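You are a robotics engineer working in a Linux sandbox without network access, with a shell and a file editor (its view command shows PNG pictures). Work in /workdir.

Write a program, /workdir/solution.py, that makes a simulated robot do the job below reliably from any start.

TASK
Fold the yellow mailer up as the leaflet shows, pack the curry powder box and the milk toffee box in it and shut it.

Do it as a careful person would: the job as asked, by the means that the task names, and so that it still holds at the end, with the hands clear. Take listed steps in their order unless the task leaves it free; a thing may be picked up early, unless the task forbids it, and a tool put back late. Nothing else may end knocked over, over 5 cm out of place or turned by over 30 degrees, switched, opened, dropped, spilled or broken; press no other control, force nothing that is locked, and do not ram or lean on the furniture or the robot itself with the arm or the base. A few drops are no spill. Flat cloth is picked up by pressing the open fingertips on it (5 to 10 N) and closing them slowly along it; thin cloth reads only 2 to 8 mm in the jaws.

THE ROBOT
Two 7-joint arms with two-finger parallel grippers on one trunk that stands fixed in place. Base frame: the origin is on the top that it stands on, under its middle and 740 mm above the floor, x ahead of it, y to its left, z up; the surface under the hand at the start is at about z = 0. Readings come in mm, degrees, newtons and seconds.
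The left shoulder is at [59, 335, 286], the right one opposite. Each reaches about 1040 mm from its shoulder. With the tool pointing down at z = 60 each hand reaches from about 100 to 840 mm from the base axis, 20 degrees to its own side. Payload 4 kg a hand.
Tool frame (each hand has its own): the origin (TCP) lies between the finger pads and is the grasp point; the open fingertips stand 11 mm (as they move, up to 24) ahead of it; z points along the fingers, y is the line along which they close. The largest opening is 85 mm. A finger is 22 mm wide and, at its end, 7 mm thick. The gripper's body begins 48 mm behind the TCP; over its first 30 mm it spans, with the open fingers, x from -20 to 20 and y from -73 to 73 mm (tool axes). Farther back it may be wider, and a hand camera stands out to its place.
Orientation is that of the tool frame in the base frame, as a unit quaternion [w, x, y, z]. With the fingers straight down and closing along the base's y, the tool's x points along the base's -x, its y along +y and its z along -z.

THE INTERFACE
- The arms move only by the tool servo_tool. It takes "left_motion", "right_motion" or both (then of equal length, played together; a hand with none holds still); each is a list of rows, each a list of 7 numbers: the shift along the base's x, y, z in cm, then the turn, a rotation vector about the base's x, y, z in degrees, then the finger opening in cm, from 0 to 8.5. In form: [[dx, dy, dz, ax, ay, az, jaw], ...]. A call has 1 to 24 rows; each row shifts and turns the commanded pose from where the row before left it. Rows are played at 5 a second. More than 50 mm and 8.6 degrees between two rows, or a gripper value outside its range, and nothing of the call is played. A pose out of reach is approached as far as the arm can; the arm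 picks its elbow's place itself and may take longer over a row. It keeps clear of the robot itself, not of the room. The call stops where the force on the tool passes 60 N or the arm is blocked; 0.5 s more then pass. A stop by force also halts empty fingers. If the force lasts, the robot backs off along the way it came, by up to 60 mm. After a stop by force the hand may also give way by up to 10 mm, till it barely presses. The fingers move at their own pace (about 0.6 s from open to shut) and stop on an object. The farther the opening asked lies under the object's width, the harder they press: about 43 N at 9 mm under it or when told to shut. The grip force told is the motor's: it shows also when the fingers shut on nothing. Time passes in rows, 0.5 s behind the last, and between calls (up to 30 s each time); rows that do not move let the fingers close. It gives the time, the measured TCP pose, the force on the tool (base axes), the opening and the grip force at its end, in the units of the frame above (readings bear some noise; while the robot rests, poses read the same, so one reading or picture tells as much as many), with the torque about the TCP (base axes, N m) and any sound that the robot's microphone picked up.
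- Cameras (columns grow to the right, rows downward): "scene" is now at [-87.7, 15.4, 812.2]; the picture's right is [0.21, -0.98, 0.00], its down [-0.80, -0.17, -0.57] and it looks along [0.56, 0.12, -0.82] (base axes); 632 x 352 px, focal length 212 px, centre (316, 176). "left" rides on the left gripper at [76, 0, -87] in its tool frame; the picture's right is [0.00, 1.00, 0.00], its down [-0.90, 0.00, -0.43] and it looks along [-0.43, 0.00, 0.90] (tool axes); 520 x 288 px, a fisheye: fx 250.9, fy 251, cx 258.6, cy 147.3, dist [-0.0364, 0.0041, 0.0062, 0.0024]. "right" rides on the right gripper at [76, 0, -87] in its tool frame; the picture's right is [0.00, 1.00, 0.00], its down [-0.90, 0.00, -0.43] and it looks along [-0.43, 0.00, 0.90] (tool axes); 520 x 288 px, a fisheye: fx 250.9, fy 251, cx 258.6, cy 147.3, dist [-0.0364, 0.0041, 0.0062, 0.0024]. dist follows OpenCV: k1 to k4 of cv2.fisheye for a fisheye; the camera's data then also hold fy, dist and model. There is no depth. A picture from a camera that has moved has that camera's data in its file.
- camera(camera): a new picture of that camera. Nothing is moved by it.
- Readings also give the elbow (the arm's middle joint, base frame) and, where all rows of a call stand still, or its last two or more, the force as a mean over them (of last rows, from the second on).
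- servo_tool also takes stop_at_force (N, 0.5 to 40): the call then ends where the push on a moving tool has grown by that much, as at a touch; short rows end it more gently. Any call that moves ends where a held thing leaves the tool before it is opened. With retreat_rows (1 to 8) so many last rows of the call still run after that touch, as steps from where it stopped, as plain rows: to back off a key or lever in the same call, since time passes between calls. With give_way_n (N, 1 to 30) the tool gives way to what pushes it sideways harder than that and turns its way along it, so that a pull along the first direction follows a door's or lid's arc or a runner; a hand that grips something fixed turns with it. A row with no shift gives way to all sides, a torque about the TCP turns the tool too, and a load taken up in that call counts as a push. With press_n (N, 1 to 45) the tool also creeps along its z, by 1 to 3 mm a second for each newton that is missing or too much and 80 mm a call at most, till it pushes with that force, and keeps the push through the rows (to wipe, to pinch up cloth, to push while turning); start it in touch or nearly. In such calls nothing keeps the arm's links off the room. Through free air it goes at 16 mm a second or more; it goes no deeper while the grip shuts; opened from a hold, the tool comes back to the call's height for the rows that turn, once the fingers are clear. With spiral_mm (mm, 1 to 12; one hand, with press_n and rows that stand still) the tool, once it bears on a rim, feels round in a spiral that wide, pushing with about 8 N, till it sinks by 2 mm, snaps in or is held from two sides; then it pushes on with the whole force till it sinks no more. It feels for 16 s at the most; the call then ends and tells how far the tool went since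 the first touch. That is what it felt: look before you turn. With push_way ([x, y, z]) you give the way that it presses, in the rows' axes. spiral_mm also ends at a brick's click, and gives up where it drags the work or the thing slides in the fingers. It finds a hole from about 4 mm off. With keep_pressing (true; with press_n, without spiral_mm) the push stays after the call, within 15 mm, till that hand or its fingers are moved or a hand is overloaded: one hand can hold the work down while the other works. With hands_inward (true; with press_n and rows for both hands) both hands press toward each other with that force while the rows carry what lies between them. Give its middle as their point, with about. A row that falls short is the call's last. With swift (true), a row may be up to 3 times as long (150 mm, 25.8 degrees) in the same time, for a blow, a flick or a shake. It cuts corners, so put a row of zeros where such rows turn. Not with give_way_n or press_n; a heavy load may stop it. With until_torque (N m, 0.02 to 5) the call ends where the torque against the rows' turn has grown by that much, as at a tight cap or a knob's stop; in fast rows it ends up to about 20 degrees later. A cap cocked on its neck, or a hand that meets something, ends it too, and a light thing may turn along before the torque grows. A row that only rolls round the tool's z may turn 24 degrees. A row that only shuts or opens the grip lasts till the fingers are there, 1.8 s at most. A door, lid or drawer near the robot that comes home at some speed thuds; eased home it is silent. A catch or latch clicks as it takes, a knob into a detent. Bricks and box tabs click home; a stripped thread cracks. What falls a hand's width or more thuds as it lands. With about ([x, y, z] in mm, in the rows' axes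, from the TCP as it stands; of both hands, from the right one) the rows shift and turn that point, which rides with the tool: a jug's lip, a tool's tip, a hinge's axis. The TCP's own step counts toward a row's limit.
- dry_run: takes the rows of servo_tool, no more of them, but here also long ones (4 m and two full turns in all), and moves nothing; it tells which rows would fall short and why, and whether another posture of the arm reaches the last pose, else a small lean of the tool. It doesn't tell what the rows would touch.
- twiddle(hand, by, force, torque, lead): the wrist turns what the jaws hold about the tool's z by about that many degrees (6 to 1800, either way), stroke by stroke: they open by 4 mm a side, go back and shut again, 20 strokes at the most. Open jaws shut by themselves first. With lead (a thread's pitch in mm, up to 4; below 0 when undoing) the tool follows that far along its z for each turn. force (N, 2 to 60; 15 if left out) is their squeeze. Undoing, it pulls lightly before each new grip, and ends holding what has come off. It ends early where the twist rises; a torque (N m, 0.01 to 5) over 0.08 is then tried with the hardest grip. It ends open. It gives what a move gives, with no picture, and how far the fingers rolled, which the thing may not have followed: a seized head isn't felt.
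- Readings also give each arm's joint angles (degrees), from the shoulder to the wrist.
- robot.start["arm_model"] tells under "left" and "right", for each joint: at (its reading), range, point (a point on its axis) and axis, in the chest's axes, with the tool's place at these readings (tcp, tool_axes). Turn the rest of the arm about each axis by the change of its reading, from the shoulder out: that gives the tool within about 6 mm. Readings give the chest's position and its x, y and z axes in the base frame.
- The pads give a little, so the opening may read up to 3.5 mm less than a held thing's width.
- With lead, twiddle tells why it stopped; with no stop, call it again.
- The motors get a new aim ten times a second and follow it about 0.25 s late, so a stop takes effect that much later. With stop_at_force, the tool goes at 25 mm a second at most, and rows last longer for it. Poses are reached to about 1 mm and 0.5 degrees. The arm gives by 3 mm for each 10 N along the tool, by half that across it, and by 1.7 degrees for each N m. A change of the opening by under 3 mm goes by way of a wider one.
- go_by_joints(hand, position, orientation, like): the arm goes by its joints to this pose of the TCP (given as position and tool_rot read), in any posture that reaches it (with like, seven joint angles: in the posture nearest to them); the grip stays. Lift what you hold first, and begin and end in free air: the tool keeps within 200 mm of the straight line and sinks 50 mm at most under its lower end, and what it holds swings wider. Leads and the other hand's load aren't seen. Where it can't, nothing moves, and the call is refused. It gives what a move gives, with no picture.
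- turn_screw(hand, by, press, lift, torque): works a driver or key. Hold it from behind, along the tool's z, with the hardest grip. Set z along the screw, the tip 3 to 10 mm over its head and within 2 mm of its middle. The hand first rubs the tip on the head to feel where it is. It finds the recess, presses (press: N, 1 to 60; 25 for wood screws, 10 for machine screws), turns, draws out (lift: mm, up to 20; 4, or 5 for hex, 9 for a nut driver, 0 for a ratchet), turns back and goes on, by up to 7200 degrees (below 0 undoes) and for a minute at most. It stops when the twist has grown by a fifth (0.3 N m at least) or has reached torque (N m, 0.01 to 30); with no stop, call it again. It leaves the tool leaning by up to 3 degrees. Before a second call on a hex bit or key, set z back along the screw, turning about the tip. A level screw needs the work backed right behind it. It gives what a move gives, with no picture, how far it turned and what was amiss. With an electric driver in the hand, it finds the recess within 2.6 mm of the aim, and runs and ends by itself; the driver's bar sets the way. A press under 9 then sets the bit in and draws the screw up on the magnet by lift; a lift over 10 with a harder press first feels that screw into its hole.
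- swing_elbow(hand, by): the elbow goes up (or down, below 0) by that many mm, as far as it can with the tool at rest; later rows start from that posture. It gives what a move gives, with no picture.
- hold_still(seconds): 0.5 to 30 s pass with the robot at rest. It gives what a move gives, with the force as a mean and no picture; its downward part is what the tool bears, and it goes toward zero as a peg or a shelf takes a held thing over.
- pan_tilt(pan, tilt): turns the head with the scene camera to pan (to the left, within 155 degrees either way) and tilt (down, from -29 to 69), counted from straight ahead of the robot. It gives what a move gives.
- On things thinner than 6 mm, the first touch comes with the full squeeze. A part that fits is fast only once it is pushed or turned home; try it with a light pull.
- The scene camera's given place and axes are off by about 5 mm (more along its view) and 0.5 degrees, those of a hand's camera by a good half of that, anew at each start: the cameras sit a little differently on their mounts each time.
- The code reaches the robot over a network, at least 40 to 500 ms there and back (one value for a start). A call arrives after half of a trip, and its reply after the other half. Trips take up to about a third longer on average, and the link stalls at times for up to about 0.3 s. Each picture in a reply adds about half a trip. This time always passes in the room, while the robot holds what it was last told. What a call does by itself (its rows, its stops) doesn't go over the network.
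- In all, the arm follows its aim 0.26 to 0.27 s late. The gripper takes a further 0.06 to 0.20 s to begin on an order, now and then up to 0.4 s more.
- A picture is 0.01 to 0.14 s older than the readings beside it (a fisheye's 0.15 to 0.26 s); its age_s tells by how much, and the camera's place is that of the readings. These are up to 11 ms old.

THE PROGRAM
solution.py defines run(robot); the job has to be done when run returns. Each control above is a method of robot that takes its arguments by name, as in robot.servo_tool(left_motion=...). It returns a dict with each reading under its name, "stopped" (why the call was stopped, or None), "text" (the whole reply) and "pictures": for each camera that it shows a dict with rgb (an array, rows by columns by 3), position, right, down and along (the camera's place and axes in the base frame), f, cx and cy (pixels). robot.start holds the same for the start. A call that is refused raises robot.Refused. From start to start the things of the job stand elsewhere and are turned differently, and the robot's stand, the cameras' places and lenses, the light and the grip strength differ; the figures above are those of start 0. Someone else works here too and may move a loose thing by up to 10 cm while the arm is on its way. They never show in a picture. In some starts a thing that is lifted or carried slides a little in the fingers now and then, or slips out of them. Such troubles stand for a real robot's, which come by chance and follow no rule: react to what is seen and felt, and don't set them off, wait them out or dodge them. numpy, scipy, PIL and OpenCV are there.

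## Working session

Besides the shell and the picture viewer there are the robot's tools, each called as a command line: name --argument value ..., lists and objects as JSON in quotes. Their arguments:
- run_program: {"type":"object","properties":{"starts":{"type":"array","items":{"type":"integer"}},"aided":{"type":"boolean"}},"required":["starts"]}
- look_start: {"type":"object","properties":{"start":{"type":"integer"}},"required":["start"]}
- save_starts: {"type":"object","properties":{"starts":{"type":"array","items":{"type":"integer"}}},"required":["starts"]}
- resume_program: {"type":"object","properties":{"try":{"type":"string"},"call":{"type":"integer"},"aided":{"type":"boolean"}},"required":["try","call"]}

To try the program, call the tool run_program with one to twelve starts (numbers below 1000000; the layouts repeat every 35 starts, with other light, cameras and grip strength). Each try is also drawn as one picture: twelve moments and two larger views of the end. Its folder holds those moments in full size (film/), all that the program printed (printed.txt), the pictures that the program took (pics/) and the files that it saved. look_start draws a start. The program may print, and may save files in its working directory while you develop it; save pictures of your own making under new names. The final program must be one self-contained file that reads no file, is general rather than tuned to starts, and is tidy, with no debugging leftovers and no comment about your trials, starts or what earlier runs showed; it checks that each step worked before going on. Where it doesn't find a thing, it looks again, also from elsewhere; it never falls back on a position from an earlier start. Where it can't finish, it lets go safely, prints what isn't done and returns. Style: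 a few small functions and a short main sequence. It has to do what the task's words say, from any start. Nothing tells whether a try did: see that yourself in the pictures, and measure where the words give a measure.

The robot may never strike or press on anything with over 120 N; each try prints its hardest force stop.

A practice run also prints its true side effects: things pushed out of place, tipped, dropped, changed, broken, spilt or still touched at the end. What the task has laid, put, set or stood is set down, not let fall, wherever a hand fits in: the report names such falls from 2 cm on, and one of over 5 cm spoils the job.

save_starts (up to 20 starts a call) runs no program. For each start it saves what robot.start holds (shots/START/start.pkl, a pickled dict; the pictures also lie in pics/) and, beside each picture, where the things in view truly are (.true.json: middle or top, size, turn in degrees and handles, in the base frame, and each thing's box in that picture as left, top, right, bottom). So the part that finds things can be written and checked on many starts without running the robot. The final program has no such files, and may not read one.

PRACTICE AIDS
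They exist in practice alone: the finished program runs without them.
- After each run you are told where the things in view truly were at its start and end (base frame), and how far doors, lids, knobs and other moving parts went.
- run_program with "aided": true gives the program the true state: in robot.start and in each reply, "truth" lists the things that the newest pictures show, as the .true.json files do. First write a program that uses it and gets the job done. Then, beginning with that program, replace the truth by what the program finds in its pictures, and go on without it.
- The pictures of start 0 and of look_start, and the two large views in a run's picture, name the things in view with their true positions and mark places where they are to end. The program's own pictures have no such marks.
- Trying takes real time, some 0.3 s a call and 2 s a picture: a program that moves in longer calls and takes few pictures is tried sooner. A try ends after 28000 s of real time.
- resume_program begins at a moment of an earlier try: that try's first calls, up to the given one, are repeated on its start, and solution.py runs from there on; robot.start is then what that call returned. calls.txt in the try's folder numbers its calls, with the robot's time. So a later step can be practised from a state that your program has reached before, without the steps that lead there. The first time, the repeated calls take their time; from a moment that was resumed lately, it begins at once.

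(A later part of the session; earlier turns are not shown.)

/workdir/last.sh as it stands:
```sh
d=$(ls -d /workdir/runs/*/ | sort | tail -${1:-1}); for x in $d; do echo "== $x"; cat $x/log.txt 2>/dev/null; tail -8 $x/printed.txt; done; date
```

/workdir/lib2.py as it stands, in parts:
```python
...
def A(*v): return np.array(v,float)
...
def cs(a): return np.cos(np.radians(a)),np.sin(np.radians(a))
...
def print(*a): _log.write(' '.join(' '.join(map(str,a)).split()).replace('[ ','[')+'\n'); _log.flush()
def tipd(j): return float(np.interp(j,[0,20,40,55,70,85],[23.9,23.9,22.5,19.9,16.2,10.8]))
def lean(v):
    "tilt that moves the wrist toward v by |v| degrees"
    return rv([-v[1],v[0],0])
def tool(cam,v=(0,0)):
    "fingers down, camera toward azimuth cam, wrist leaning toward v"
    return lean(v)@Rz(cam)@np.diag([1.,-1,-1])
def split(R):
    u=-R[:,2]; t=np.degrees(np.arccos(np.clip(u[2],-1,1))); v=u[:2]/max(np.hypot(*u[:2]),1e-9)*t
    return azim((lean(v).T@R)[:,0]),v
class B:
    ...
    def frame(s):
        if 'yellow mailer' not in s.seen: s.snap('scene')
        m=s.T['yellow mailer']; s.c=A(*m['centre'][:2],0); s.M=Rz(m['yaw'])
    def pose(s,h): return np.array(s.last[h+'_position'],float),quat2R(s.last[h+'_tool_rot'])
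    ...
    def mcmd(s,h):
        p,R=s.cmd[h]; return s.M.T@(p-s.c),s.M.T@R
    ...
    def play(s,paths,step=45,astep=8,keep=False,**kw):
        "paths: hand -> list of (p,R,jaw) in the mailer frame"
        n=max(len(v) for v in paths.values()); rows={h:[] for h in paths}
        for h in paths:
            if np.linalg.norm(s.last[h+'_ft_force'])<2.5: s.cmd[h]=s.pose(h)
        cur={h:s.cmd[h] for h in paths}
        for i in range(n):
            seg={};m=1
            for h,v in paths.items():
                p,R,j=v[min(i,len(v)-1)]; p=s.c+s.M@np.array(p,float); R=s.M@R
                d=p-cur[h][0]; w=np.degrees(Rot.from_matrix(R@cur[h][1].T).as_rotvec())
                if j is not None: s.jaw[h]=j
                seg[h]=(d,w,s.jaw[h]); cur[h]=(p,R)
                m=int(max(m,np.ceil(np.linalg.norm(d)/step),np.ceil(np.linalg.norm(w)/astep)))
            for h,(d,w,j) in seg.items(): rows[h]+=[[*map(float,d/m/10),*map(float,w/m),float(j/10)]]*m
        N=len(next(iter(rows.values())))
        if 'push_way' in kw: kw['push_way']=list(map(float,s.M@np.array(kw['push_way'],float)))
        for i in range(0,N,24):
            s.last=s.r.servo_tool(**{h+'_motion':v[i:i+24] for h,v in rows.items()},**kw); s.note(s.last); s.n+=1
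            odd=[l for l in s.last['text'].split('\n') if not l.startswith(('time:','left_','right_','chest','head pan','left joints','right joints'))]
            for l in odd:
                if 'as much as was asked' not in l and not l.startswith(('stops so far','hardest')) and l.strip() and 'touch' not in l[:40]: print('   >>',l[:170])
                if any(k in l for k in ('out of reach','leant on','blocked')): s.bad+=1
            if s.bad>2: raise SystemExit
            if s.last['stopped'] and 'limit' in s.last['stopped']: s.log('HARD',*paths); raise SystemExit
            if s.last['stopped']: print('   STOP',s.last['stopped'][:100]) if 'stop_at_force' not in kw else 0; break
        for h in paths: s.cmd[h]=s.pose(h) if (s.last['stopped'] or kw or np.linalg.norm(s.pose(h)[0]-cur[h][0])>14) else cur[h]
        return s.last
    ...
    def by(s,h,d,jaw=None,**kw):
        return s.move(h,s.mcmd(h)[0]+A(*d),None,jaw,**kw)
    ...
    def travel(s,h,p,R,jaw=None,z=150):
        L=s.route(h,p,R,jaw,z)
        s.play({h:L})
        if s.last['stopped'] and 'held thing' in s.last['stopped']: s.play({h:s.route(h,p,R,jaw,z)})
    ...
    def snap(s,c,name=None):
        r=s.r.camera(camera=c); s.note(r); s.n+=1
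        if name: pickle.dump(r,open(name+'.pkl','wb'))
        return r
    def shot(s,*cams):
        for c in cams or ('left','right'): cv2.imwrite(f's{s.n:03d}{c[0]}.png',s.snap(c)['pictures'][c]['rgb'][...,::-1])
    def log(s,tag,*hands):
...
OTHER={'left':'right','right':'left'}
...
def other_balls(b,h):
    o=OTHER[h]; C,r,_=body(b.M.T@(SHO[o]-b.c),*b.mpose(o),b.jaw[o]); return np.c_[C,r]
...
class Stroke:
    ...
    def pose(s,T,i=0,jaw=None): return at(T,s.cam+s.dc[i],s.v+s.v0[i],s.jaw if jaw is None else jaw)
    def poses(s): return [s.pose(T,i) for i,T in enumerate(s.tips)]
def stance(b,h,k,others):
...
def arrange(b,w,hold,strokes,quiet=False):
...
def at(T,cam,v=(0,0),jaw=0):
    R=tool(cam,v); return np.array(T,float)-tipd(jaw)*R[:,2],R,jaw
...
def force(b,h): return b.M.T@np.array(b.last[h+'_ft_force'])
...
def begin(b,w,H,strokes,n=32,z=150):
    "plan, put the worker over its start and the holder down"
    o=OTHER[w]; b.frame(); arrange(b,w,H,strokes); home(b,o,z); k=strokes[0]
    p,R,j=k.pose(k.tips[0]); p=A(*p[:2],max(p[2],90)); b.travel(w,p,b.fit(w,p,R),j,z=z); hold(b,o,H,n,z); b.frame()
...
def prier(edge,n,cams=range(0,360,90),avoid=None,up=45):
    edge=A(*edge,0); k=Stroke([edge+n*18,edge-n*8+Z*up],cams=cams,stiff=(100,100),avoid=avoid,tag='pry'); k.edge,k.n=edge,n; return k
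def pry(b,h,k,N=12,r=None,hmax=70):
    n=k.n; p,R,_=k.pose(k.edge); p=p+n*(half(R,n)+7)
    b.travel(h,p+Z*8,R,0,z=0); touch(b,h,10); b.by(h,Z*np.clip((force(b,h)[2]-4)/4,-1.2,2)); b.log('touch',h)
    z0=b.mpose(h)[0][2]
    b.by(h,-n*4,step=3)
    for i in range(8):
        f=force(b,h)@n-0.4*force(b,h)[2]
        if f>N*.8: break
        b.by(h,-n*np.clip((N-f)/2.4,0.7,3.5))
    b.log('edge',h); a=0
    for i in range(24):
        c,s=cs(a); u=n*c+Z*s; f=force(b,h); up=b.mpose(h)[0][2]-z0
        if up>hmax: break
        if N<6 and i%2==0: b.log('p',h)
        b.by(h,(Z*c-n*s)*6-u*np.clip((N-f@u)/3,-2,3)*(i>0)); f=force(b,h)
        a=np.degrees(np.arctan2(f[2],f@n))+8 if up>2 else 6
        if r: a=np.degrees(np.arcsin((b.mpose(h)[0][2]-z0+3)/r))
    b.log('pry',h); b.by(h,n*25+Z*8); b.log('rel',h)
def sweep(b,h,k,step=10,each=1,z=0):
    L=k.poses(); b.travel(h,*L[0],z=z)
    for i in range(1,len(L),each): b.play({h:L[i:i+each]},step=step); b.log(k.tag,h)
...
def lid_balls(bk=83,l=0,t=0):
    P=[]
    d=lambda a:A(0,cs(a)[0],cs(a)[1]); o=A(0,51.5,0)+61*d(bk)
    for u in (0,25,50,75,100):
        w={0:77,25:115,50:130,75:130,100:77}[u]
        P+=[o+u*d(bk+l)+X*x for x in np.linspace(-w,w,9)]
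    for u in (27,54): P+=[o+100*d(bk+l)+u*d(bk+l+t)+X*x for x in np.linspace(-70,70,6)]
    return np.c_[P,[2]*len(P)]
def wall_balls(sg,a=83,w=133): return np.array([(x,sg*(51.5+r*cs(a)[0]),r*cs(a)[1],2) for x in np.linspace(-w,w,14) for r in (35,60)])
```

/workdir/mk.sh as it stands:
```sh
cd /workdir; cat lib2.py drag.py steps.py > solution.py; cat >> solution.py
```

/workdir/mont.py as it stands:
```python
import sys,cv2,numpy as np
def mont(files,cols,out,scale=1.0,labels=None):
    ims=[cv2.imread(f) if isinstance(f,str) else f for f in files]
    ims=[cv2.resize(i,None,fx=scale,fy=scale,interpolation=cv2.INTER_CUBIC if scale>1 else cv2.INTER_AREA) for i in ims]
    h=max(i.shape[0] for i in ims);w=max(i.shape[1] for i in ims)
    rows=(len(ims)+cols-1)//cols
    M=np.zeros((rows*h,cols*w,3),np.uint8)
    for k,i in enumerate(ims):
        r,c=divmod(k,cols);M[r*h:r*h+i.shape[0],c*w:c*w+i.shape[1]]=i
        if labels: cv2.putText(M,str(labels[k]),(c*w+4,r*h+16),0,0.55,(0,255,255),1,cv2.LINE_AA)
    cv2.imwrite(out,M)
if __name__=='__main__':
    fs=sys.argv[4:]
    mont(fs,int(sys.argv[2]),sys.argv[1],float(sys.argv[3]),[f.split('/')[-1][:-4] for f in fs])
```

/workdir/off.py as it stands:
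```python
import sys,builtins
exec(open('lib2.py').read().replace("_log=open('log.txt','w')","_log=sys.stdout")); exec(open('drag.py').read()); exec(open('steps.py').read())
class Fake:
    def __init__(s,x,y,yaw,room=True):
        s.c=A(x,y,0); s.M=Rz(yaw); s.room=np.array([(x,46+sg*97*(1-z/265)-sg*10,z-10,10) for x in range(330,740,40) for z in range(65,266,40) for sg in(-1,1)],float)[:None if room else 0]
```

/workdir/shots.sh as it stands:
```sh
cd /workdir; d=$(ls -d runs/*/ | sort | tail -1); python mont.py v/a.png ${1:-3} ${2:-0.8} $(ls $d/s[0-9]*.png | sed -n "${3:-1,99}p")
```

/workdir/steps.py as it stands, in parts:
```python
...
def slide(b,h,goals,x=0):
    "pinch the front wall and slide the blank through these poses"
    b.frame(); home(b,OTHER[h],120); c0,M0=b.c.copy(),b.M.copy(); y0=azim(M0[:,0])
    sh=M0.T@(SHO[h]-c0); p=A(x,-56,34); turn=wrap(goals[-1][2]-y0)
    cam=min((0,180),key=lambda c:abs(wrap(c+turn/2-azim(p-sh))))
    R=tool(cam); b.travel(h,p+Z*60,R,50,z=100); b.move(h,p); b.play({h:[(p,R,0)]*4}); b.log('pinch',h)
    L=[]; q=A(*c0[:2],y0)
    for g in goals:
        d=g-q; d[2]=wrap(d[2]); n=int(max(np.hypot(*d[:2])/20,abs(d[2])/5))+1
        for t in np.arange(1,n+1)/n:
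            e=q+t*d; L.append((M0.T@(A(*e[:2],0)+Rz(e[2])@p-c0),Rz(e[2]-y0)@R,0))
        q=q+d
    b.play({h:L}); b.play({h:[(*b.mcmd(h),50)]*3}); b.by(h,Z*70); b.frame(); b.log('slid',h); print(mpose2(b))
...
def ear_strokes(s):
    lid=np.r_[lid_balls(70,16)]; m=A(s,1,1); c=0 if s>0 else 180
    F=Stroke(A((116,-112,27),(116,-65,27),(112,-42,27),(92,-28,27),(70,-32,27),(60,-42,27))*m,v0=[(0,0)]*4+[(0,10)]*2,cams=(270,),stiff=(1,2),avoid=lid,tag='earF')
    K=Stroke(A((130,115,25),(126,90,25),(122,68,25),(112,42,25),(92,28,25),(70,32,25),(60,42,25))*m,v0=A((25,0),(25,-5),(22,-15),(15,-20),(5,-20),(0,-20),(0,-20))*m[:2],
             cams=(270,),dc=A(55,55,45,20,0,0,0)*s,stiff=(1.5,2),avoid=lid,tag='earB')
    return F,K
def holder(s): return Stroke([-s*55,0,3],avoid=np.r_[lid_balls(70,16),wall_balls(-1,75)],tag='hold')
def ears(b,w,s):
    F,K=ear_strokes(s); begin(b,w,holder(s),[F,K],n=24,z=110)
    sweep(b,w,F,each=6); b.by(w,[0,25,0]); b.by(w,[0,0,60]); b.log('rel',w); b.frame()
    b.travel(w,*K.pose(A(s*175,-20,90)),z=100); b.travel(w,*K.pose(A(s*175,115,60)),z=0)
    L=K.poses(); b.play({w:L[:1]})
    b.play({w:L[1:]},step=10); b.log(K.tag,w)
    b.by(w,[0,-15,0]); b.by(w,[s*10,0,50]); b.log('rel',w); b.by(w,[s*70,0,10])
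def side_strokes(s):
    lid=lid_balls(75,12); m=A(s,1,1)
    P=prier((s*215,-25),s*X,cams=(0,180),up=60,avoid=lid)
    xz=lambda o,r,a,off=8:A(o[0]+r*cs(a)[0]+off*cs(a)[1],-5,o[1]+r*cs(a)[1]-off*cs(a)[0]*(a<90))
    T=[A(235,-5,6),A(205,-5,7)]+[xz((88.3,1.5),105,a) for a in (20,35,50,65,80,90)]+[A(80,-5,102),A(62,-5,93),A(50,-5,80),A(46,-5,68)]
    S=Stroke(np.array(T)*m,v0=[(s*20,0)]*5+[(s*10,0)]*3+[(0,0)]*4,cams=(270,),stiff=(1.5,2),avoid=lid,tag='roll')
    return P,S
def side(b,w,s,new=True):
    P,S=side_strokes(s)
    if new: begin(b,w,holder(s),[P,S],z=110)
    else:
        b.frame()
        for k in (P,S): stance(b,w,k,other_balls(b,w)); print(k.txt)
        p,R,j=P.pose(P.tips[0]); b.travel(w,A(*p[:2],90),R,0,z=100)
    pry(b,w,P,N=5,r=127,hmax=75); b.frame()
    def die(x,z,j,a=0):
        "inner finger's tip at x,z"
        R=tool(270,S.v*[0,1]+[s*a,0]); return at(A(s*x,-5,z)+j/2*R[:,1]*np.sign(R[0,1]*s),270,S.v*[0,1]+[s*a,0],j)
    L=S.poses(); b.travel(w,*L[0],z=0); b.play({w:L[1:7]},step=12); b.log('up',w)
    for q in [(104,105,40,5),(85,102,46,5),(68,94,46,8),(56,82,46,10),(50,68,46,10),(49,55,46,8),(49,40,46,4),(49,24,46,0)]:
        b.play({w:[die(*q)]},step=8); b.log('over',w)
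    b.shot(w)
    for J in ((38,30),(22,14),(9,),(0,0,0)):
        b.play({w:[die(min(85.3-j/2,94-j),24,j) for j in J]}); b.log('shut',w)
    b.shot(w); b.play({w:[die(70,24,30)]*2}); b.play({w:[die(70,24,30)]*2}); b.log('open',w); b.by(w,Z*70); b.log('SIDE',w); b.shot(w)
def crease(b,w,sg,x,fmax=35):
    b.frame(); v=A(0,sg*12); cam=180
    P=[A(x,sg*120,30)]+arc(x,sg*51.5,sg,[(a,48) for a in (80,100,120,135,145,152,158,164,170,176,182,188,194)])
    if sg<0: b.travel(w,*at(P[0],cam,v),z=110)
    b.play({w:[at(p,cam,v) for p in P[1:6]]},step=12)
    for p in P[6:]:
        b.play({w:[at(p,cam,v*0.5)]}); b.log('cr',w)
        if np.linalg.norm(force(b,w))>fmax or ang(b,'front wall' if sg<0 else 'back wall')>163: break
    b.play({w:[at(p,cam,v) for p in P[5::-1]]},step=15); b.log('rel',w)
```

resume_program --try "034_start12" --call 117 --aided true

```text
start 12: the program ran to its end; ended at 206 s after 8 calls; force stops 1, the hardest at 64 N; side effects: parcel back is still touched; parcel right side is still touched; picture: runs/042_start12/film.png
truly, at the start (base frame, mm): yellow mailer middle [466.0, 427.0, 2.0], turned -174.0 degrees; curry powder box middle [843.0, 416.0, 9.0], turned 21.0 degrees; yellow mailer inside top [466.0, 423.0, 3.0], turned -174.0 degrees; milk toffee box middle [213.0, 219.0, 9.0], turned -95.0 degrees; leaflet middle [530.0, 46.0, 133.0], turned 180.0 degrees; yellow mailer front wall middle [457.0, 509.0, 2.0], turned to 0.0 degrees (shut 90.0, open 0.0); yellow mailer right front ear middle [350.0, 496.0, 2.0], turned to -0.0 degrees (shut 90.0, open 0.0); yellow mailer right outer wall middle [348.0, 414.0, 2.0], turned to -0.0 degrees (shut 90.0, open 0.0); yellow mailer right wall top middle [314.0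, 411.0, 2.0], turned to -0.0 degrees (shut 90.0, open 0.0); yellow mailer back wall middle [475.0, 346.0, 2.0], turned to -0.0 degrees (shut 90.0, open 0.0); yellow mailer right back ear middle [368.0, 336.0, 2.0], turned to 0.0 degrees (shut 90.0, open 0.0); yellow mailer right inner wall middle [281.0, 407.0, 2.0], turned to -0.0 degrees (shut 90.0, open 0.0); yellow mailer left front ear middle [564.0, 519.0, 2.0], turned to -0.0 degrees (shut 90.0, open 0.0); yellow mailer left outer wall middle [584.0, 440.0, 2.0], turned to -0.0 degrees (shut 90.0, open 0.0); yellow mailer left back ear middle [581.0, 359.0, 2.0], turned to 0.0 degrees (shut 90.0, open 0.0); yellow mailer left wall top middle [618.0, 444.0, 2.0], turned to -0.0 degrees (shut 90.0, open 0.0)
truly, at the end (base frame, mm): yellow mailer middle [374.0, 419.0, 2.0], turned -107.0 degrees; curry powder box middle [843.0, 416.0, 9.0], turned 21.0 degrees; yellow mailer inside top [378.0, 417.0, 3.0], turned -107.0 degrees; milk toffee box middle [199.0, -59.0, 9.0], turned -95.0 degrees; yellow mailer right outer wall middle [340.0, 304.0, 2.0], turned to -0.0 degrees (shut 90.0, open 0.0); yellow mailer right wall top middle [330.0, 272.0, 2.0], turned to 1.3 degrees (shut 90.0, open 0.0); yellow mailer back wall middle [397.0, 412.0, 16.0], turned to 152.3 degrees (shut 90.0, open 0.0); yellow mailer right lid wing middle [297.0, 338.0, 43.0], turned to 0.1 degrees (shut 90.0, open 0.0); yellow mailer right back ear middle [377.0, 312.0, 29.0], turned to -43.0 degrees (shut 90.0, open 0.0); yellow mailer right inner wall middle [321.0, 240.0, 2.0], turned to -0.1 degrees (shut 90.0, open 0.0); yellow mailer right front ear middle [276.0, 336.0, 24.0], turned to -6.2 degrees (shut 90.0, open 0.0);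 yellow mailer lid middle [325.0, 433.0, 43.0], turned to 12.0 degrees (shut 90.0, open 0.0); yellow mailer left back ear middle [434.0, 506.0, 29.0], turned to -43.0 degrees (shut 90.0, open 0.0); yellow mailer left lid wing middle [354.0, 528.0, 43.0], turned to 0.1 degrees (shut 90.0, open 0.0); yellow mailer tuck flap middle [255.0, 454.0, 64.0], turned to 0.9 degrees (shut 90.0, open 0.0); yellow mailer left outer wall middle [408.0, 533.0, 2.0], turned to 0.1 degrees (shut 90.0, open 0.0)
truly, parts that move: yellow mailer front wall turns from 90 (shut) to 0 (open) degrees: 0 at the start, 0 to 74 on the way, 54.1 at the end; yellow mailer right front ear turns from 90 (shut) to 0 (open) degrees: -0 at the start, -6.2 to -0 on the way, -6.2 at the end; yellow mailer right outer wall turns from 90 (shut) to 0 (open) degrees: -0 at the start, -0.1 to -0 on the way, -0 at the end; yellow mailer right wall top turns from 90 (shut) to 0 (open) degrees: -0 at the start, -0 to 1.3 on the way, 1.3 at the end; yellow mailer back wall turns from 90 (shut) to 0 (open) degrees: -0 at the start, -0 to 152.3 on the way, 152.3 at the end; yellow mailer right back ear turns from 90 (shut) to 0 (open) degrees: 0 at the start, -43 to 0 on the way, -43 at the end; yellow mailer right inner wall turns from 90 (shut) to 0 (open) degrees: -0 at the start, -0.1 to -0 on the way, -0.1 at the end; yellow mailer left front ear turns from 90 (shut) to 0 (open) degrees: -0 at the start, -0 to -0 on the way, -0 at the end
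```

```bash
cd /workdir; ./last.sh | cut -c1-150 | grep -v "^st " | head -90
```

```text
== /workdir/runs/042_start12/
1 START | rfe=-6 Lid=17 B=69 F=74
3 cr L[21 18 33] f[0 8 7] | B=140 rbe=-7 lbe=-6
4 cr L[21 16 31] f[2 7 12] | B=143 rbe=-11 lbe=-11
5 cr L[21 14 29] f[1 8 17] | B=145 rbe=-18 Lid=15 F=72 lbe=-17
6 cr L[21 13 27] f[3 7 25] | B=148 rbe=-24 Lid=12 F=69 lbe=-24
7 cr L[21 12 25] f[4 7 32] | B=150 rbe=-30 Lid=10 F=64 lbe=-30
>> stopped in row 1 (left hand): the force on the tool passed its limit at 64 N (the readings are from after the stop); the commanded pose is now the 
8 HARD L[21 12 24] f[0 2 14] j6.0 | B=152 rbe=-43 Lid=12 F=54 lbe=-43 | m[-1. -3.5 2. ] yaw-107
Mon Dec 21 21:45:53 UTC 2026
```

```bash
cd /workdir; python - <<'EOF'
s=open('steps.py').read()
s=s[:s.index("def side_strokes")]
s=s.replace("def holder(s): return Stroke([-s*55,0,3],avoid=np.r_[lid_balls(70,16),wall_balls(-1,75)],tag='hold')",
"def holder(s): return Stroke([-s*35,0,3],cams=(0,180),avoid=np.r_[lid_balls(70,16),wall_balls(-1,75),[(-s*85,y,65,2) for y in range(-60,61,20)]],tag='hold')")
s+='''def side_strokes(s):
    lid=lid_balls(75,12); m=A(s,1,1)
    P=prier((s*215,-25),s*X,cams=(0,180),up=60,avoid=lid)
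    xz=lambda r,a,off=8:A(88.3+r*cs(a)[0]+off*cs(a)[1],-5,1.5+r*cs(a)[1]-off*cs(a)[0]*(a<90))
    T=[A(235,-5,6),A(200,-5,7),xz(100,20),xz(85,35),xz(60,50),xz(45,70),xz(45,88),xz(45,100)]
    S=Stroke(np.array(T)*m,v0=(s*25,0),cams=(270,),stiff=(1.5,2),avoid=lid,tag='raise')
    return P,S
def gather(b,h,s,cam,v):
    "press on both ears of side s and draw the walls upright"
    b.frame(); b.by(h,Z*5); b.by(h,Z*100); p,R,j=at([s*88,-2,85],cam,v,85); b.travel(h,p,R,j,z=0); b.by(h,Z*-30,stop_at_force=4,step=5); b.log('land',h)
    p=b.mcmd(h)[0]+R[:,2]*1.5
    for j,dz in ((76,1.5),(66,3),(55,4),(44,4),(34,3)): b.play({h:[(p-R[:,2]*dz,R,j)]*2}); b.log('draw',h)
    b.play({h:[(*b.mcmd(h),None)]*5},press_n=16,push_way=-Z,keep_pressing=True); b.log('held',h); b.shot()
def side(b,w,s,new=True,first=True):
    P,S=side_strokes(s); o=OTHER[w]
    if new: begin(b,w,holder(s),[P,S],z=110,n=24)
    else:
        b.frame()
        for k in (P,S): stance(b,w,k,other_balls(b,w)); print(k.txt)
        p,R,j=P.pose(P.tips[0]); b.travel(w,A(*p[:2],90),R,0,z=100)
    pry(b,w,P,N=6,r=127,hmax=75); b.frame(); sweep(b,w,S,each=2)
    def die(x,z,j,a=0):
        "inner finger's tip at x,z"
        R=tool(270,[s*a,-3]); return at(A(s*x,-3,z)+(j/2+3.5)*R[:,1]*np.sign(R[0,1]*s),270,[s*a,-3],j)
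    b.play({w:[die(165,50,0,25),die(170,85,34,22)]}); b.log('off',w)
    if first:
        cam,v=split(b.mcmd(o)[1]); gather(b,o,-s,round(cam/180)*180,(v[0],0))
    b.frame()
    for q in [(120,86,34,22),(95,88,34,20),(80,87,34,20),(68,80,34,20),(60,70,34,18),(57,58,34,12),(56,44,34,6),(56,26,34,0)]:
        b.play({w:[die(*q)]},step=8); b.log('over',w)
        if np.linalg.norm(force(b,w))>22: b.shot(); raise SystemExit
    b.shot(w)
    for J in ((26,18),(12,),(8,),(0,0,0)):
        b.play({w:[die(min(81.8-j/2,89-j),26,j) for j in J]}); b.log('shut',w)
    b.shot(w)
    for i in range(2): b.play({w:[die(66.8,26,30)]*2})
    b.log('open',w); b.by(w,Z*70); b.log('SIDE',w); b.shot(w)
'''
open('steps.py','w').write(s)
s=open('lib2.py').read()
s=s.replace("        if N<6 and i%2==0: b.log('p',h)\n","")
open('lib2.py','w').write(s)
EOF
cat > run.txt <<'EOF'
def run(robot):
    b=B(robot); b.jaw={'left':0,'right':0}; b.snap('scene'); b.frame(); b.log('START')
    b.by('left',[0,30,200]); b.by('right',[0,0,60]); b.travel('left',*at([-100,-30,250],200))
    ears(b,'right',1); ears(b,'left',-1); b.log('EARS'); side(b,'left',-1,False); b.by('right',Z*5); b.by('right',Z*40); b.snap('scene'); b.log('END')
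EOF
./mk.sh < run.txt; python - <<'EOF'
exec(open('off.py').read())
b=Fake(375,416,-108)
for w,s in (('right',1),('left',-1)):
    K=[*ear_strokes(s),*side_strokes(s)]; H=holder(s); arrange(b,w,H,K,True)
    for k in [H]+K: print(k.txt)
EOF
```

```text
st hold l cam 180 lean [-10. -10.] bad 0 other=23 card=28
st earF r cam 270 lean [10. 0.] bad 0 other=26
st earB r cam 270 lean [5. -5.] bad 17 other=23 room=14 card=26
st pry r cam 180 lean [0. 0.] bad 0
st raise r cam 270 lean [0. -5.] bad 0 room=32
st hold r cam 0 lean [15. 5.] bad 23 other=29 card=23
st earF l cam 270 lean [-5. 0.] bad 0 other=36
st earB l cam 270 lean [-5. 0.] bad 0 other=29 card=27
st pry l cam 0 lean [0. 0.] bad 0
st raise l cam 270 lean [0. 0.] bad 0
```

```bash
cd /workdir; sed -i "s/ears(b,'right',1); ears/ears(b,'right',1); b.by('left',Z*5); b.by('left',Z*90); slide(b,'left',[A(365,365,-108)],-20); ears/" run.txt; sed -i "s/p=A(x,-56,34); turn/p=A(x,-62,34); turn/" steps.py; ./mk.sh < run.txt
```

```text
(no output)
```

resume_program --try "034_start12" --call 117 --aided true

```text
start 12: the program ran to its end; ended at 392 s after 114 calls; force stops 0; side effects: none; picture: runs/043_start12/film.png
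truly, at the start (base frame, mm): yellow mailer middle [466.0, 427.0, 2.0], turned -174.0 degrees; curry powder box middle [843.0, 416.0, 9.0], turned 21.0 degrees; yellow mailer inside top [466.0, 423.0, 3.0], turned -174.0 degrees; milk toffee box middle [213.0, 219.0, 9.0], turned -95.0 degrees; leaflet middle [530.0, 46.0, 133.0], turned 180.0 degrees; yellow mailer front wall middle [457.0, 509.0, 2.0], turned to 0.0 degrees (shut 90.0, open 0.0); yellow mailer right front ear middle [350.0, 496.0, 2.0], turned to -0.0 degrees (shut 90.0, open 0.0); yellow mailer right outer wall middle [348.0, 414.0, 2.0], turned to -0.0 degrees (shut 90.0, open 0.0); yellow mailer right wall top middle [314.0, 411.0, 2.0], turned to -0.0 degrees (shut 90.0, open 0.0); yellow mailer back wall middle [475.0, 346.0, 2.0], turned to -0.0 degrees (shut 90.0, open 0.0); yellow mailer right back ear middle [368.0, 336.0, 2.0], turned to 0.0 degrees (shut 90.0, open 0.0); yellow mailer right inner wall middle [281.0, 407.0, 2.0], turned to -0.0 degrees (shut 90.0, open 0.0); yellow mailer left front ear middle [564.0, 519.0, 2.0], turned to -0.0 degrees (shut 90.0, open 0.0); yellow mailer left outer wall middle [584.0, 440.0, 2.0], turned to -0.0 degrees (shut 90.0, open 0.0); yellow mailer left back ear middle [581.0, 359.0, 2.0], turned to 0.0 degrees (shut 90.0, open 0.0); yellow mailer left wall top middle [618.0, 444.0, 2.0], turned to -0.0 degrees (shut 90.0, open 0.0)
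truly, at the end (base frame, mm): yellow mailer middle [360.0, 384.0, 2.0], turned -110.0 degrees; curry powder box middle [843.0, 416.0, 9.0], turned 21.0 degrees; yellow mailer inside top [364.0, 382.0, 3.0], turned -110.0 degrees; milk toffee box middle [199.0, -59.0, 9.0], turned -95.0 degrees; yellow mailer right back ear middle [370.0, 282.0, 37.0], turned to 70.7 degrees (shut 90.0, open 0.0); yellow mailer right front ear middle [295.0, 314.0, 35.0], turned to 82.0 degrees (shut 90.0, open 0.0); yellow mailer left front ear middle [356.0, 479.0, 35.0], turned to 82.2 degrees (shut 90.0, open 0.0); yellow mailer left back ear middle [431.0, 452.0, 37.0], turned to 80.4 degrees (shut 90.0, open 0.0); yellow mailer right lid wing middle [418.0, 257.0, 102.0], turned to -1.2 degrees (shut 90.0, open 0.0); yellow mailer right outer wall middle [319.0, 272.0, 2.0], turned to 0.9 degrees (shut 90.0, open 0.0); yellow mailer left lid wing middle [486.0, 443.0, 103.0], turned to 0.2 degrees (shut 90.0, open 0.0); yellow mailer left inner wall middle [416.0, 535.0, 36.0], turned to 1.3 degrees (shut 90.0, open 0.0); yellow mailer right wall top middle [308.0, 240.0, 3.0], turned to 0.6 degrees (shut 90.0, open 0.0); yellow mailer left outer wall middle [401.0, 495.0, 2.0], turned to 0.5 degrees (shut 90.0, open 0.0); yellow mailer back wall middle [420.0, 361.0, 30.0], turned to 65.8 degrees (shut 90.0, open 0.0); yellow mailer front wall middle [305.0, 404.0, 31.0], turned to 75.0 degrees (shut 90.0, open 0.0)
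truly, parts that move: yellow mailer front wall turns from 90 (shut) to 0 (open) degrees: 0 at the start, 0 to 92.8 on the way, 75 at the end; yellow mailer right front ear turns from 90 (shut) to 0 (open) degrees: -0 at the start, -6.2 to 161.4 on the way, 82 at the end; yellow mailer right outer wall turns from 90 (shut) to 0 (open) degrees: -0 at the start, -0.1 to 0.9 on the way, 0.9 at the end; yellow mailer right wall top turns from 90 (shut) to 0 (open) degrees: -0 at the start, -0 to 1.2 on the way, 0.6 at the end; yellow mailer back wall turns from 90 (shut) to 0 (open) degrees: -0 at the start, -0 to 85.6 on the way, 65.8 at the end; yellow mailer right back ear turns from 90 (shut) to 0 (open) degrees: 0 at the start, -1 to 151 on the way, 70.7 at the end; yellow mailer right inner wall turns from 90 (shut) to 0 (open) degrees: -0 at the start, -0.1 to -0 on the way, -0.1 at the end; yellow mailer left front ear turns from 90 (shut) to 0 (open) degrees: -0 at the start, -6.2 to 160.7 on the way, 82.2 at the end
```

```bash
cd /workdir; ./last.sh | cut -c1-150 | grep -v "^st " | tail -n +8 | head -90; ./shots.sh 3 0.8
```

```text
27 pinch L[-21 -60 12] f[0 1 7] j3.0 | F=90 | m[-1.3 -8.8 2. ] yaw-108
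30 slid L[-14 -54 81] f[0 0 0] j50.0 | F=75
[357. 371. -108.]
37 hold R[34 -1 5] f[10 0 24] | | m[-2.2 0.3 2. ] yaw-108
39 earF L[-61 -40 28] f[0 0 0] | lfe=161 F=61 | m[-1.6 1.6 2. ] yaw-109
41 rel L[-60 -17 88] f[1 1 1] | lfe=83 | m[-1.6 1.6 2. ] yaw-109
45 earB L[-58 43 25] f[-1 0 1] | lbe=158 B=56 Lid=13
47 rel L[-70 27 73] f[-1 1 0] | lbe=82
48 EARS |
53 touch L[-234 -25 -2] f[0 0 0] |
58 edge L[-226 -25 0] f[-5 -2 0] |
73 pry L[-182 -25 77] f[-1 0 0] | li=13 lt=45 lo=14
74 rel L[-207 -27 83] f[0 -1 0] | li=-1 lt=17 lo=0
77 raise L[-185 -3 29] f[-1 0 0] | li=8 lt=36 lo=9 | m[4.4 -0.6 2. ] yaw-109
78 raise L[-134 -6 41] f[-2 0 0] | li=10 lt=96 lo=16 | m[4.4 -0.6 2. ] yaw-109
79 raise L[-98 -5 46] f[-1 0 1] | li=8 lo=7 lt=129 | m[4.4 -0.6 2. ] yaw-109
80 raise L[-89 -5 46] f[-1 0 1] | lfe=87 lbe=86 lo=9 lt=132 | m[4.4 -0.6 2. ] yaw-109
81 off L[-187 -3 77] f[-1 0 0] j34.3 | li=2 lt=69 lo=0 lfe=82 lbe=80 | m[-10.8 0.5 2. ] yaw-109
85 land R[88 -3 65] f[0 -1 1] j85.1 | | m[3.2 0. 2. ] yaw-109 tilt1
86 draw R[87 -2 64] f[1 0 5] j76.3 | rfe=81 B=61 | m[3.2 0. 2. ] yaw-109
87 draw R[87 -2 63] f[0 -1 4] j65.8 | rfe=83 F=69 B=66 | m[3.2 0. 2. ] yaw-109
88 draw R[86 -3 61] f[2 -1 4] j54.8 | F=74 B=71 | m[3.2 0. 2. ] yaw-109
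89 draw R[86 -2 59] f[0 -1 3] j41.5 | rfe=84 F=81 B=76 | m[3.2 0. 2. ] yaw-109
90 draw R[85 -2 57] f[1 1 5] j31.8 | rfe=87 rbe=80 F=83 | m[3.2 0. 2. ] yaw-109
91 held R[83 -1 52] f[0 1 12] j33.9 | rfe=89 rbe=82 rw=-3 F=91 B=85 Lid=1 | m[3.2 0. 2. ] yaw-109
94 over L[-139 -3 78] f[0 0 0] j34.3 |
95 over L[-114 -3 80] f[0 0 0] j34.3 | rbe=75
96 over L[-99 -3 80] f[0 0 0] j34.3 |
97 over L[-87 -3 73] f[-1 1 -1] j34.3 |
98 over L[-80 -3 64] f[0 0 0] j34.3 |
99 over L[-77 -2 54] f[0 0 1] j34.3 |
100 over L[-77 -3 41] f[0 -1 1] j34.3 | B=67
101 over L[-76 -2 26] f[1 0 0] j34.3 |
103 shut L[-83 -3 26] f[0 1 -1] j17.9 | lfe=85
104 shut L[-85 -4 26] f[0 0 0] j12.2 |
105 shut L[-85 -4 26] f[-1 -1 -1] j8.7 |
106 shut L[-85 -3 26] f[0 0 0] j3.0 | lfe=89
109 open L[-85 -3 26] f[0 0 0] j29.8 |
110 SIDE L[-85 -4 95] f[1 1 0] j29.8 |
114 END | rbe=71 rfe=82 lfe=82 F=75 | m[-0.6 -4.4 2. ] yaw-110
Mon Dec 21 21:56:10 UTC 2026
```

```bash
cd /workdir; python - <<'EOF'
s=open('steps.py').read()
s=s[:s.index("def side_strokes")]
s=s.replace("(60,-42,27))*m,v0=[(0,0)]*4+[(0,10)]*2","(60,-42,27),(58,-45,27))*m,v0=[(0,0)]*4+[(0,10)]*3")
s=s.replace("(60,42,25))*m,v0=A((25,0),(25,-5),(22,-15),(15,-20),(5,-20),(0,-20),(0,-20))","(57,48,25))*m,v0=A((25,0),(25,-5),(22,-15),(15,-20),(5,-20),(0,-20),(0,-20))")
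s+='''def side_strokes(s):
    lid=lid_balls(75,12); m=A(s,1,1)
    P=prier((s*215,-25),s*X,cams=(0,180),up=60,avoid=lid)
    S=Stroke(A((208,-5,17),(180,-5,17),(167,-5,35))*m,v0=(s*25,0),cams=(270,),jaw=50,stiff=(100,2),avoid=lid,tag='scoop')
    an=A(2,15,30,45,60,75,88,98); le=np.interp(an,[0,45,98],[25,10,-15])
    U=Stroke([A(88.3+65.5*cs(a)[0]+35*cs(l)[1],-5,1.5+65.5*cs(a)[1]+35*cs(l)[0])*m for a,l in zip(an,le)],v0=[(s*l,0) for l in le],cams=(270,),stiff=(100,100),avoid=lid,tag='raise')
    return P,S,U
def gather(b,h,s,cam,v):
    "press on both ears of side s and draw the walls upright"
    b.frame(); b.by(h,Z*5); b.by(h,Z*100); p,R,j=at([s*92,-2,80],cam,v,34); b.travel(h,p-Z*5,R,85,z=0); b.by(h,Z*-30,stop_at_force=4,step=5); b.log('land',h)
    p=b.mcmd(h)[0]-Z*1.5
    b.play({h:[(p+Z*dz,R,j) for j,dz in ((76,1.5),(66,3),(55,3.5),(44,3),(34,2)) for i in(0,1)]}); b.log('draw',h)
    b.play({h:[(*b.mcmd(h),None)]*5},press_n=16,push_way=-Z,keep_pressing=True); b.log('held',h)
def side(b,w,s,new=True,first=True):
    P,S,U=side_strokes(s); o=OTHER[w]
    if new: begin(b,w,holder(s),[P,S,U],z=110,n=24)
    else:
        b.frame()
        for k in (P,S,U): stance(b,w,k,other_balls(b,w)); print(k.txt)
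        p,R,j=P.pose(P.tips[0]); b.travel(w,A(*p[:2],90),R,0,z=100)
    pry(b,w,P,N=6,r=110,hmax=55); b.frame(); S.v=U.v; sweep(b,w,S)
    b.play({w:[(*b.mcmd(w),0)]*4}); b.log('pinch',w)
    L=U.poses()
    for i in range(0,8,2): b.play({w:L[i:i+2]},step=10); b.log('raise',w)
    b.play({w:L[5:4:-1]}); b.play({w:[(*b.mcmd(w),30)]*3}); b.by(w,Z*40); b.log('off',w)
    def die(x,z,j,a=0):
        "inner finger's tip at x,z"
        R=tool(270,[s*a,-3]); return at(A(s*x,-3,z)+(j/2+3.5)*R[:,1]*np.sign(R[0,1]*s),270,[s*a,-3],j)
    b.play({w:[die(150,145,62,15),die(175,120,62,15),die(175,85,62,15)]})
    if first:
        cam,v=split(b.mcmd(o)[1]); gather(b,o,-s,round(cam/180)*180,(v[0],0))
    b.frame()
    for q in [(110,85,62,15),(85,78,62,15),(73,64,62,15),(72,52,62,15),(62,54,48,14),(53,55,36,12),(54,44,36,6),(54,26,36,0)]:
        b.play({w:[die(*q)]},step=6); b.log('over',w)
        if np.linalg.norm(force(b,w))>22: b.shot(); raise SystemExit
    b.shot(w)
    for J in ((28,20),(13,),(9,),(0,0,0)):
        b.play({w:[die(min(81.8-j/2,89-j),26,j) for j in J]}); b.log('shut',w)
    b.shot(w)
    for i in range(2): b.play({w:[die(66.8,26,30)]*2})
    b.log('open',w); b.by(w,Z*70); b.log('SIDE',w); b.shot(w)
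'''
open('steps.py','w').write(s)
s=open('lib2.py').read()
s=s.replace("""            if s.bad>2: raise""","""            if 'click' in s.last['text']: print('CLICK')
            if s.bad>2: raise""")
open('lib2.py','w').write(s)
EOF
./mk.sh < run.txt
```

```text
(no output)
```

resume_program --try "034_start12" --call 117 --aided true

```text
start 12: the program ran to its end; ended at 399 s after 108 calls; force stops 0; side effects: none; picture: runs/044_start12/film.png
truly, at the start (base frame, mm): yellow mailer middle [466.0, 427.0, 2.0], turned -174.0 degrees; curry powder box middle [843.0, 416.0, 9.0], turned 21.0 degrees; yellow mailer inside top [466.0, 423.0, 3.0], turned -174.0 degrees; milk toffee box middle [213.0, 219.0, 9.0], turned -95.0 degrees; leaflet middle [530.0, 46.0, 133.0], turned 180.0 degrees; yellow mailer front wall middle [457.0, 509.0, 2.0], turned to 0.0 degrees (shut 90.0, open 0.0); yellow mailer right front ear middle [350.0, 496.0, 2.0], turned to -0.0 degrees (shut 90.0, open 0.0); yellow mailer right outer wall middle [348.0, 414.0, 2.0], turned to -0.0 degrees (shut 90.0, open 0.0); yellow mailer right wall top middle [314.0, 411.0, 2.0], turned to -0.0 degrees (shut 90.0, open 0.0); yellow mailer back wall middle [475.0, 346.0, 2.0], turned to -0.0 degrees (shut 90.0, open 0.0); yellow mailer right back ear middle [368.0, 336.0, 2.0], turned to 0.0 degrees (shut 90.0, open 0.0); yellow mailer right inner wall middle [281.0, 407.0, 2.0], turned to -0.0 degrees (shut 90.0, open 0.0); yellow mailer left front ear middle [564.0, 519.0, 2.0], turned to -0.0 degrees (shut 90.0, open 0.0); yellow mailer left outer wall middle [584.0, 440.0, 2.0], turned to -0.0 degrees (shut 90.0, open 0.0); yellow mailer left back ear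 middle [581.0, 359.0, 2.0], turned to 0.0 degrees (shut 90.0, open 0.0); yellow mailer left wall top middle [618.0, 444.0, 2.0], turned to -0.0 degrees (shut 90.0, open 0.0)
truly, at the end (base frame, mm): yellow mailer middle [373.0, 365.0, 2.0], turned -110.0 degrees; curry powder box middle [843.0, 416.0, 9.0], turned 21.0 degrees; yellow mailer inside top [377.0, 364.0, 3.0], turned -110.0 degrees; milk toffee box middle [199.0, -59.0, 9.0], turned -95.0 degrees; yellow mailer right front ear middle [306.0, 297.0, 36.0], turned to 83.8 degrees (shut 90.0, open 0.0); yellow mailer left front ear middle [366.0, 459.0, 36.0], turned to 88.9 degrees (shut 90.0, open 0.0); yellow mailer right back ear middle [382.0, 267.0, 37.0], turned to 79.5 degrees (shut 90.0, open 0.0); yellow mailer right lid wing middle [421.0, 241.0, 106.0], turned to -0.6 degrees (shut 90.0, open 0.0); yellow mailer left back ear middle [443.0, 432.0, 37.0], turned to 83.5 degrees (shut 90.0, open 0.0); yellow mailer left lid wing middle [490.0, 428.0, 106.0], turned to 0.2 degrees (shut 90.0, open 0.0); yellow mailer right outer wall middle [331.0, 254.0, 2.0], turned to 0.0 degrees (shut 90.0, open 0.0); yellow mailer right wall top middle [320.0, 222.0, 2.0], turned to 0.4 degrees (shut 90.0, open 0.0); yellow mailer front wall middle [316.0, 387.0, 30.0], turned to 72.1 degrees (shut 90.0, open 0.0); yellow mailer left outer wall middle [414.0, 477.0, 2.0], turned to 0.3 degrees (shut 90.0, open 0.0); yellow mailer lid middle [455.0, 335.0, 106.0], turned to 10.1 degrees (shut 90.0, open 0.0); yellow mailer right inner wall middle [308.0, 191.0, 2.0], turned to -0.1 degrees (shut 90.0, open 0.0)
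truly, parts that move: yellow mailer front wall turns from 90 (shut) to 0 (open) degrees: 0 at the start, 0 to 89.6 on the way, 72.1 at the end; yellow mailer right front ear turns from 90 (shut) to 0 (open) degrees: -0 at the start, -6.2 to 163.6 on the way, 83.8 at the end; yellow mailer right outer wall turns from 90 (shut) to 0 (open) degrees: -0 at the start, -0.1 to 0.4 on the way, 0 at the end; yellow mailer right wall top turns from 90 (shut) to 0 (open) degrees: -0 at the start, -0 to 1.2 on the way, 0.4 at the end; yellow mailer back wall turns from 90 (shut) to 0 (open) degrees: -0 at the start, -0 to 83.3 on the way, 66.2 at the end; yellow mailer right back ear turns from 90 (shut) to 0 (open) degrees: 0 at the start, -1 to 161 on the way, 79.5 at the end; yellow mailer right inner wall turns from 90 (shut) to 0 (open) degrees: -0 at the start, -0.1 to -0 on the way, -0.1 at the end; yellow mailer left front ear turns from 90 (shut) to 0 (open) degrees: -0 at the start, -6.2 to 168.8 on the way, 88.9 at the end
```

```bash
cd /workdir; ./last.sh | cut -c1-150 | grep -v "^st " | sed -n '/EARS/,$p' | head -90; ./shots.sh 3 0.8
```

```text
48 EARS |
53 touch L[-234 -25 -2] f[0 0 0] |
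57 edge L[-227 -25 -1] f[-6 0 0] |
67 pry L[-207 -25 55] f[-3 -1 1] | li=15 lt=24 lo=9
68 rel L[-228 -25 62] f[-1 1 0] | li=-1 lt=6 lo=0
71 scoop L[-190 -6 20] f[-15 0 3] j52.9 | li=1 lt=7 lbe=84
72 scoop L[-182 -6 42] f[-19 -1 8] j53.4 | li=12 lt=18
73 pinch L[-183 -5 45] f[-21 -2 20] | li=40 rbe=82 lt=4 | m[16.8 0.5 2. ] yaw-109
74 raise L[-159 -5 60] f[-11 -3 28] | li=71 lt=-0 | m[16.8 0.5 2. ] yaw-109
>> stopped in row 4 (left hand): the held thing left the tool; the commanded pose is now the measured one
STOP stopped in row 4 (left hand): the held thing left the tool; the commanded pose is now the measured o
75 raise L[-143 -5 63] f[-1 0 -1] | li=38 lt=8 | m[16.8 0.5 2. ] yaw-109
76 raise L[-103 -4 100] f[1 1 0] | | m[15.8 0.2 2. ] yaw-109
77 raise L[-71 -7 100] f[0 0 -1] | | m[15.5 1.1 2. ] yaw-109
80 off L[-101 -6 141] f[0 0 0] j30.0 | | m[15.5 1.1 2. ] yaw-109
85 land R[96 -2 62] f[0 -1 0] j85.4 | rfe=82 B=54
86 draw R[91 -1 54] f[0 -1 4] j31.6 | rfe=91 rbe=91 rw=-2 F=81 B=78
87 held R[88 0 48] f[-1 0 10] j35.4 | rbe=94 rfe=95 rw=-6 F=89 B=83 Lid=2
88 over L[-144 -3 76] f[1 0 0] j61.8 | rfe=89 rbe=80 F=73 rw=-1 | m[-8.7 12.9 2. ] yaw-106
89 over L[-118 -3 69] f[0 -1 1] j61.8 | | m[-8.7 12.9 2. ] yaw-106
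90 over L[-107 -2 55] f[0 0 0] j61.8 | | m[-8.7 12.9 2. ] yaw-106
91 over L[-106 -2 42] f[0 0 -1] j61.8 | | m[-8.7 12.9 2. ] yaw-106
92 over L[-89 -3 48] f[0 0 0] j48.2 | B=68 | m[-8.7 12.9 2. ] yaw-106
93 over L[-74 -2 51] f[-1 0 0] j36.0 | rfe=87 lfe=93 | m[-8.7 12.9 2. ] yaw-106
94 over L[-75 -4 42] f[1 0 1] j36.0 | | m[-8.7 12.9 2. ] yaw-106
95 over L[-76 -3 26] f[0 1 0] j36.0 | | m[-8.7 12.9 2. ] yaw-106
97 shut L[-83 -2 26] f[-1 -1 0] j20.0 | | m[-8.7 12.9 2. ] yaw-106
98 shut L[-85 -3 26] f[0 0 1] j12.6 | | m[-8.7 12.9 2. ] yaw-106
99 shut L[-86 -4 26] f[0 -1 1] j8.6 | lfe=96 | m[-8.7 12.9 2. ] yaw-106
100 shut L[-85 -3 26] f[-1 0 0] j3.1 | lfe=92 rfe=104 | m[-2. 12. 2.] yaw-107
103 open L[-85 -3 26] f[0 0 0] j29.8 | lfe=89 rfe=95 | m[-4.2 12.3 2. ] yaw-108
104 SIDE L[-85 -2 94] f[0 0 0] j29.8 | rfe=92 Lid=10 | m[-5.5 12.9 2. ] yaw-108
108 END | rfe=84 | m[-11.8 12.8 2. ] yaw-110
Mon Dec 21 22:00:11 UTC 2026
```

```bash
cd /workdir; python - <<'EOF'
s=open('steps.py').read()
s=s.replace("A((208,-5,17),(180,-5,17),(167,-5,35))","A((208,-5,16),(184,-5,16),(167,-5,35))").replace("N=6,r=110,hmax=55","N=6,r=120,hmax=76")
i=s.index("    b.frame(); b.by(h,Z*5); b.by(h,Z*100)"); j=s.index("    b.play({h:[(*b.mcmd(h),None)]*5},press_n=16")
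s=s[:i]+'''    b.frame(); b.by(h,Z*5); b.by(h,Z*100)
    for end in (36,48):
        p,R,j=at([s*91,3,80],cam,v,48); b.travel(h,p-Z*5,R,85,z=0); b.by(h,Z*-30,stop_at_force=4,step=5); b.log('land',h)
        p=b.mcmd(h)[0]-Z*1.5
        b.play({h:[(p+A(0,-3*t,3*t**.5),R,85+t*(end-85)) for t in (.2,.4,.6,.8,1) for i in(0,1)]}); b.log('draw',h)
        if end<40: b.by(h,Z*25); b.frame(); b.log('up',h)
'''+s[j:]
s=s.replace("b.play({w:[(*b.mcmd(w),0)]*4}); b.log('pinch',w)\n    L=U","b.play({w:[(*b.mcmd(w),0)]*4}); b.log('pinch',w)\n    if b.last[w+'_opening']<2: raise SystemExit\n    L=U")
open('steps.py','w').write(s)
EOF
./mk.sh < run.txt
```

```text
(no output)
```

resume_program --try "034_start12" --call 117 --aided true

```text
start 12: the program ran to its end; ended at 344 s after 78 calls; force stops 0; side effects: parcel is still touched; picture: runs/045_start12/film.png
truly, at the start (base frame, mm): yellow mailer middle [466.0, 427.0, 2.0], turned -174.0 degrees; curry powder box middle [843.0, 416.0, 9.0], turned 21.0 degrees; yellow mailer inside top [466.0, 423.0, 3.0], turned -174.0 degrees; milk toffee box middle [213.0, 219.0, 9.0], turned -95.0 degrees; leaflet middle [530.0, 46.0, 133.0], turned 180.0 degrees; yellow mailer front wall middle [457.0, 509.0, 2.0], turned to 0.0 degrees (shut 90.0, open 0.0); yellow mailer right front ear middle [350.0, 496.0, 2.0], turned to -0.0 degrees (shut 90.0, open 0.0); yellow mailer right outer wall middle [348.0, 414.0, 2.0], turned to -0.0 degrees (shut 90.0, open 0.0); yellow mailer right wall top middle [314.0, 411.0, 2.0], turned to -0.0 degrees (shut 90.0, open 0.0); yellow mailer back wall middle [475.0, 346.0, 2.0], turned to -0.0 degrees (shut 90.0, open 0.0); yellow mailer right back ear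 middle [368.0, 336.0, 2.0], turned to 0.0 degrees (shut 90.0, open 0.0); yellow mailer right inner wall middle [281.0, 407.0, 2.0], turned to -0.0 degrees (shut 90.0, open 0.0); yellow mailer left front ear middle [564.0, 519.0, 2.0], turned to -0.0 degrees (shut 90.0, open 0.0); yellow mailer left outer wall middle [584.0, 440.0, 2.0], turned to -0.0 degrees (shut 90.0, open 0.0); yellow mailer left back ear middle [581.0, 359.0, 2.0], turned to 0.0 degrees (shut 90.0, open 0.0); yellow mailer left wall top middle [618.0, 444.0, 2.0], turned to -0.0 degrees (shut 90.0, open 0.0)
truly, at the end (base frame, mm): yellow mailer middle [362.0, 367.0, 2.0], turned -109.0 degrees; curry powder box middle [843.0, 416.0, 9.0], turned 21.0 degrees; milk toffee box middle [199.0, -59.0, 9.0], turned -95.0 degrees; yellow mailer left inner wall middle [422.0, 542.0, 2.0], turned to -0.1 degrees (shut 90.0, open 0.0); yellow mailer left wall top middle [411.0, 511.0, 2.0], turned to 0.0 degrees (shut 90.0, open 0.0); yellow mailer right front ear middle [288.0, 300.0, 38.0], turned to 83.5 degrees (shut 90.0, open 0.0); yellow mailer right back ear middle [383.0, 268.0, 38.0], turned to 85.5 degrees (shut 90.0, open 0.0); yellow mailer front wall middle [298.0, 389.0, 27.0], turned to 58.2 degrees (shut 90.0, open 0.0); yellow mailer left outer wall middle [400.0, 479.0, 2.0], turned to 0.0 degrees (shut 90.0, open 0.0); yellow mailer back wall middle [429.0, 344.0, 25.0], turned to 50.9 degrees (shut 90.0, open 0.0); yellow mailer right outer wall middle [323.0, 254.0, 2.0], turned to 0.7 degrees (shut 90.0, open 0.0); yellow mailer left front ear middle [345.0, 464.0, 38.0], turned to 85.1 degrees (shut 90.0, open 0.0); yellow mailer left back ear middle [440.0, 432.0, 38.0],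 turned to 84.3 degrees (shut 90.0, open 0.0); yellow mailer right wall top middle [312.0, 222.0, 2.0], turned to 0.8 degrees (shut 90.0, open 0.0); yellow mailer lid middle [468.0, 330.0, 94.0], turned to 12.8 degrees (shut 90.0, open 0.0); yellow mailer left lid wing middle [500.0, 424.0, 94.0], turned to 0.2 degrees (shut 90.0, open 0.0)
truly, parts that move: yellow mailer front wall turns from 90 (shut) to 0 (open) degrees: 0 at the start, 0 to 89.8 on the way, 58.2 at the end; yellow mailer right front ear turns from 90 (shut) to 0 (open) degrees: -0 at the start, -6.2 to 164.4 on the way, 83.5 at the end; yellow mailer right outer wall turns from 90 (shut) to 0 (open) degrees: -0 at the start, -0.1 to 0.8 on the way, 0.7 at the end; yellow mailer right wall top turns from 90 (shut) to 0 (open) degrees: -0 at the start, -0 to 1.2 on the way, 0.8 at the end; yellow mailer back wall turns from 90 (shut) to 0 (open) degrees: -0 at the start, -0 to 69.3 on the way, 50.9 at the end; yellow mailer right back ear turns from 90 (shut) to 0 (open) degrees: 0 at the start, -1 to 161.1 on the way, 85.5 at the end; yellow mailer right inner wall turns from 90 (shut) to 0 (open) degrees: -0 at the start, -0.1 to -0 on the way, -0.1 at the end; yellow mailer left front ear turns from 90 (shut) to 0 (open) degrees: -0 at the start, -6.2 to 166.1 on the way, 85.1 at the end
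```

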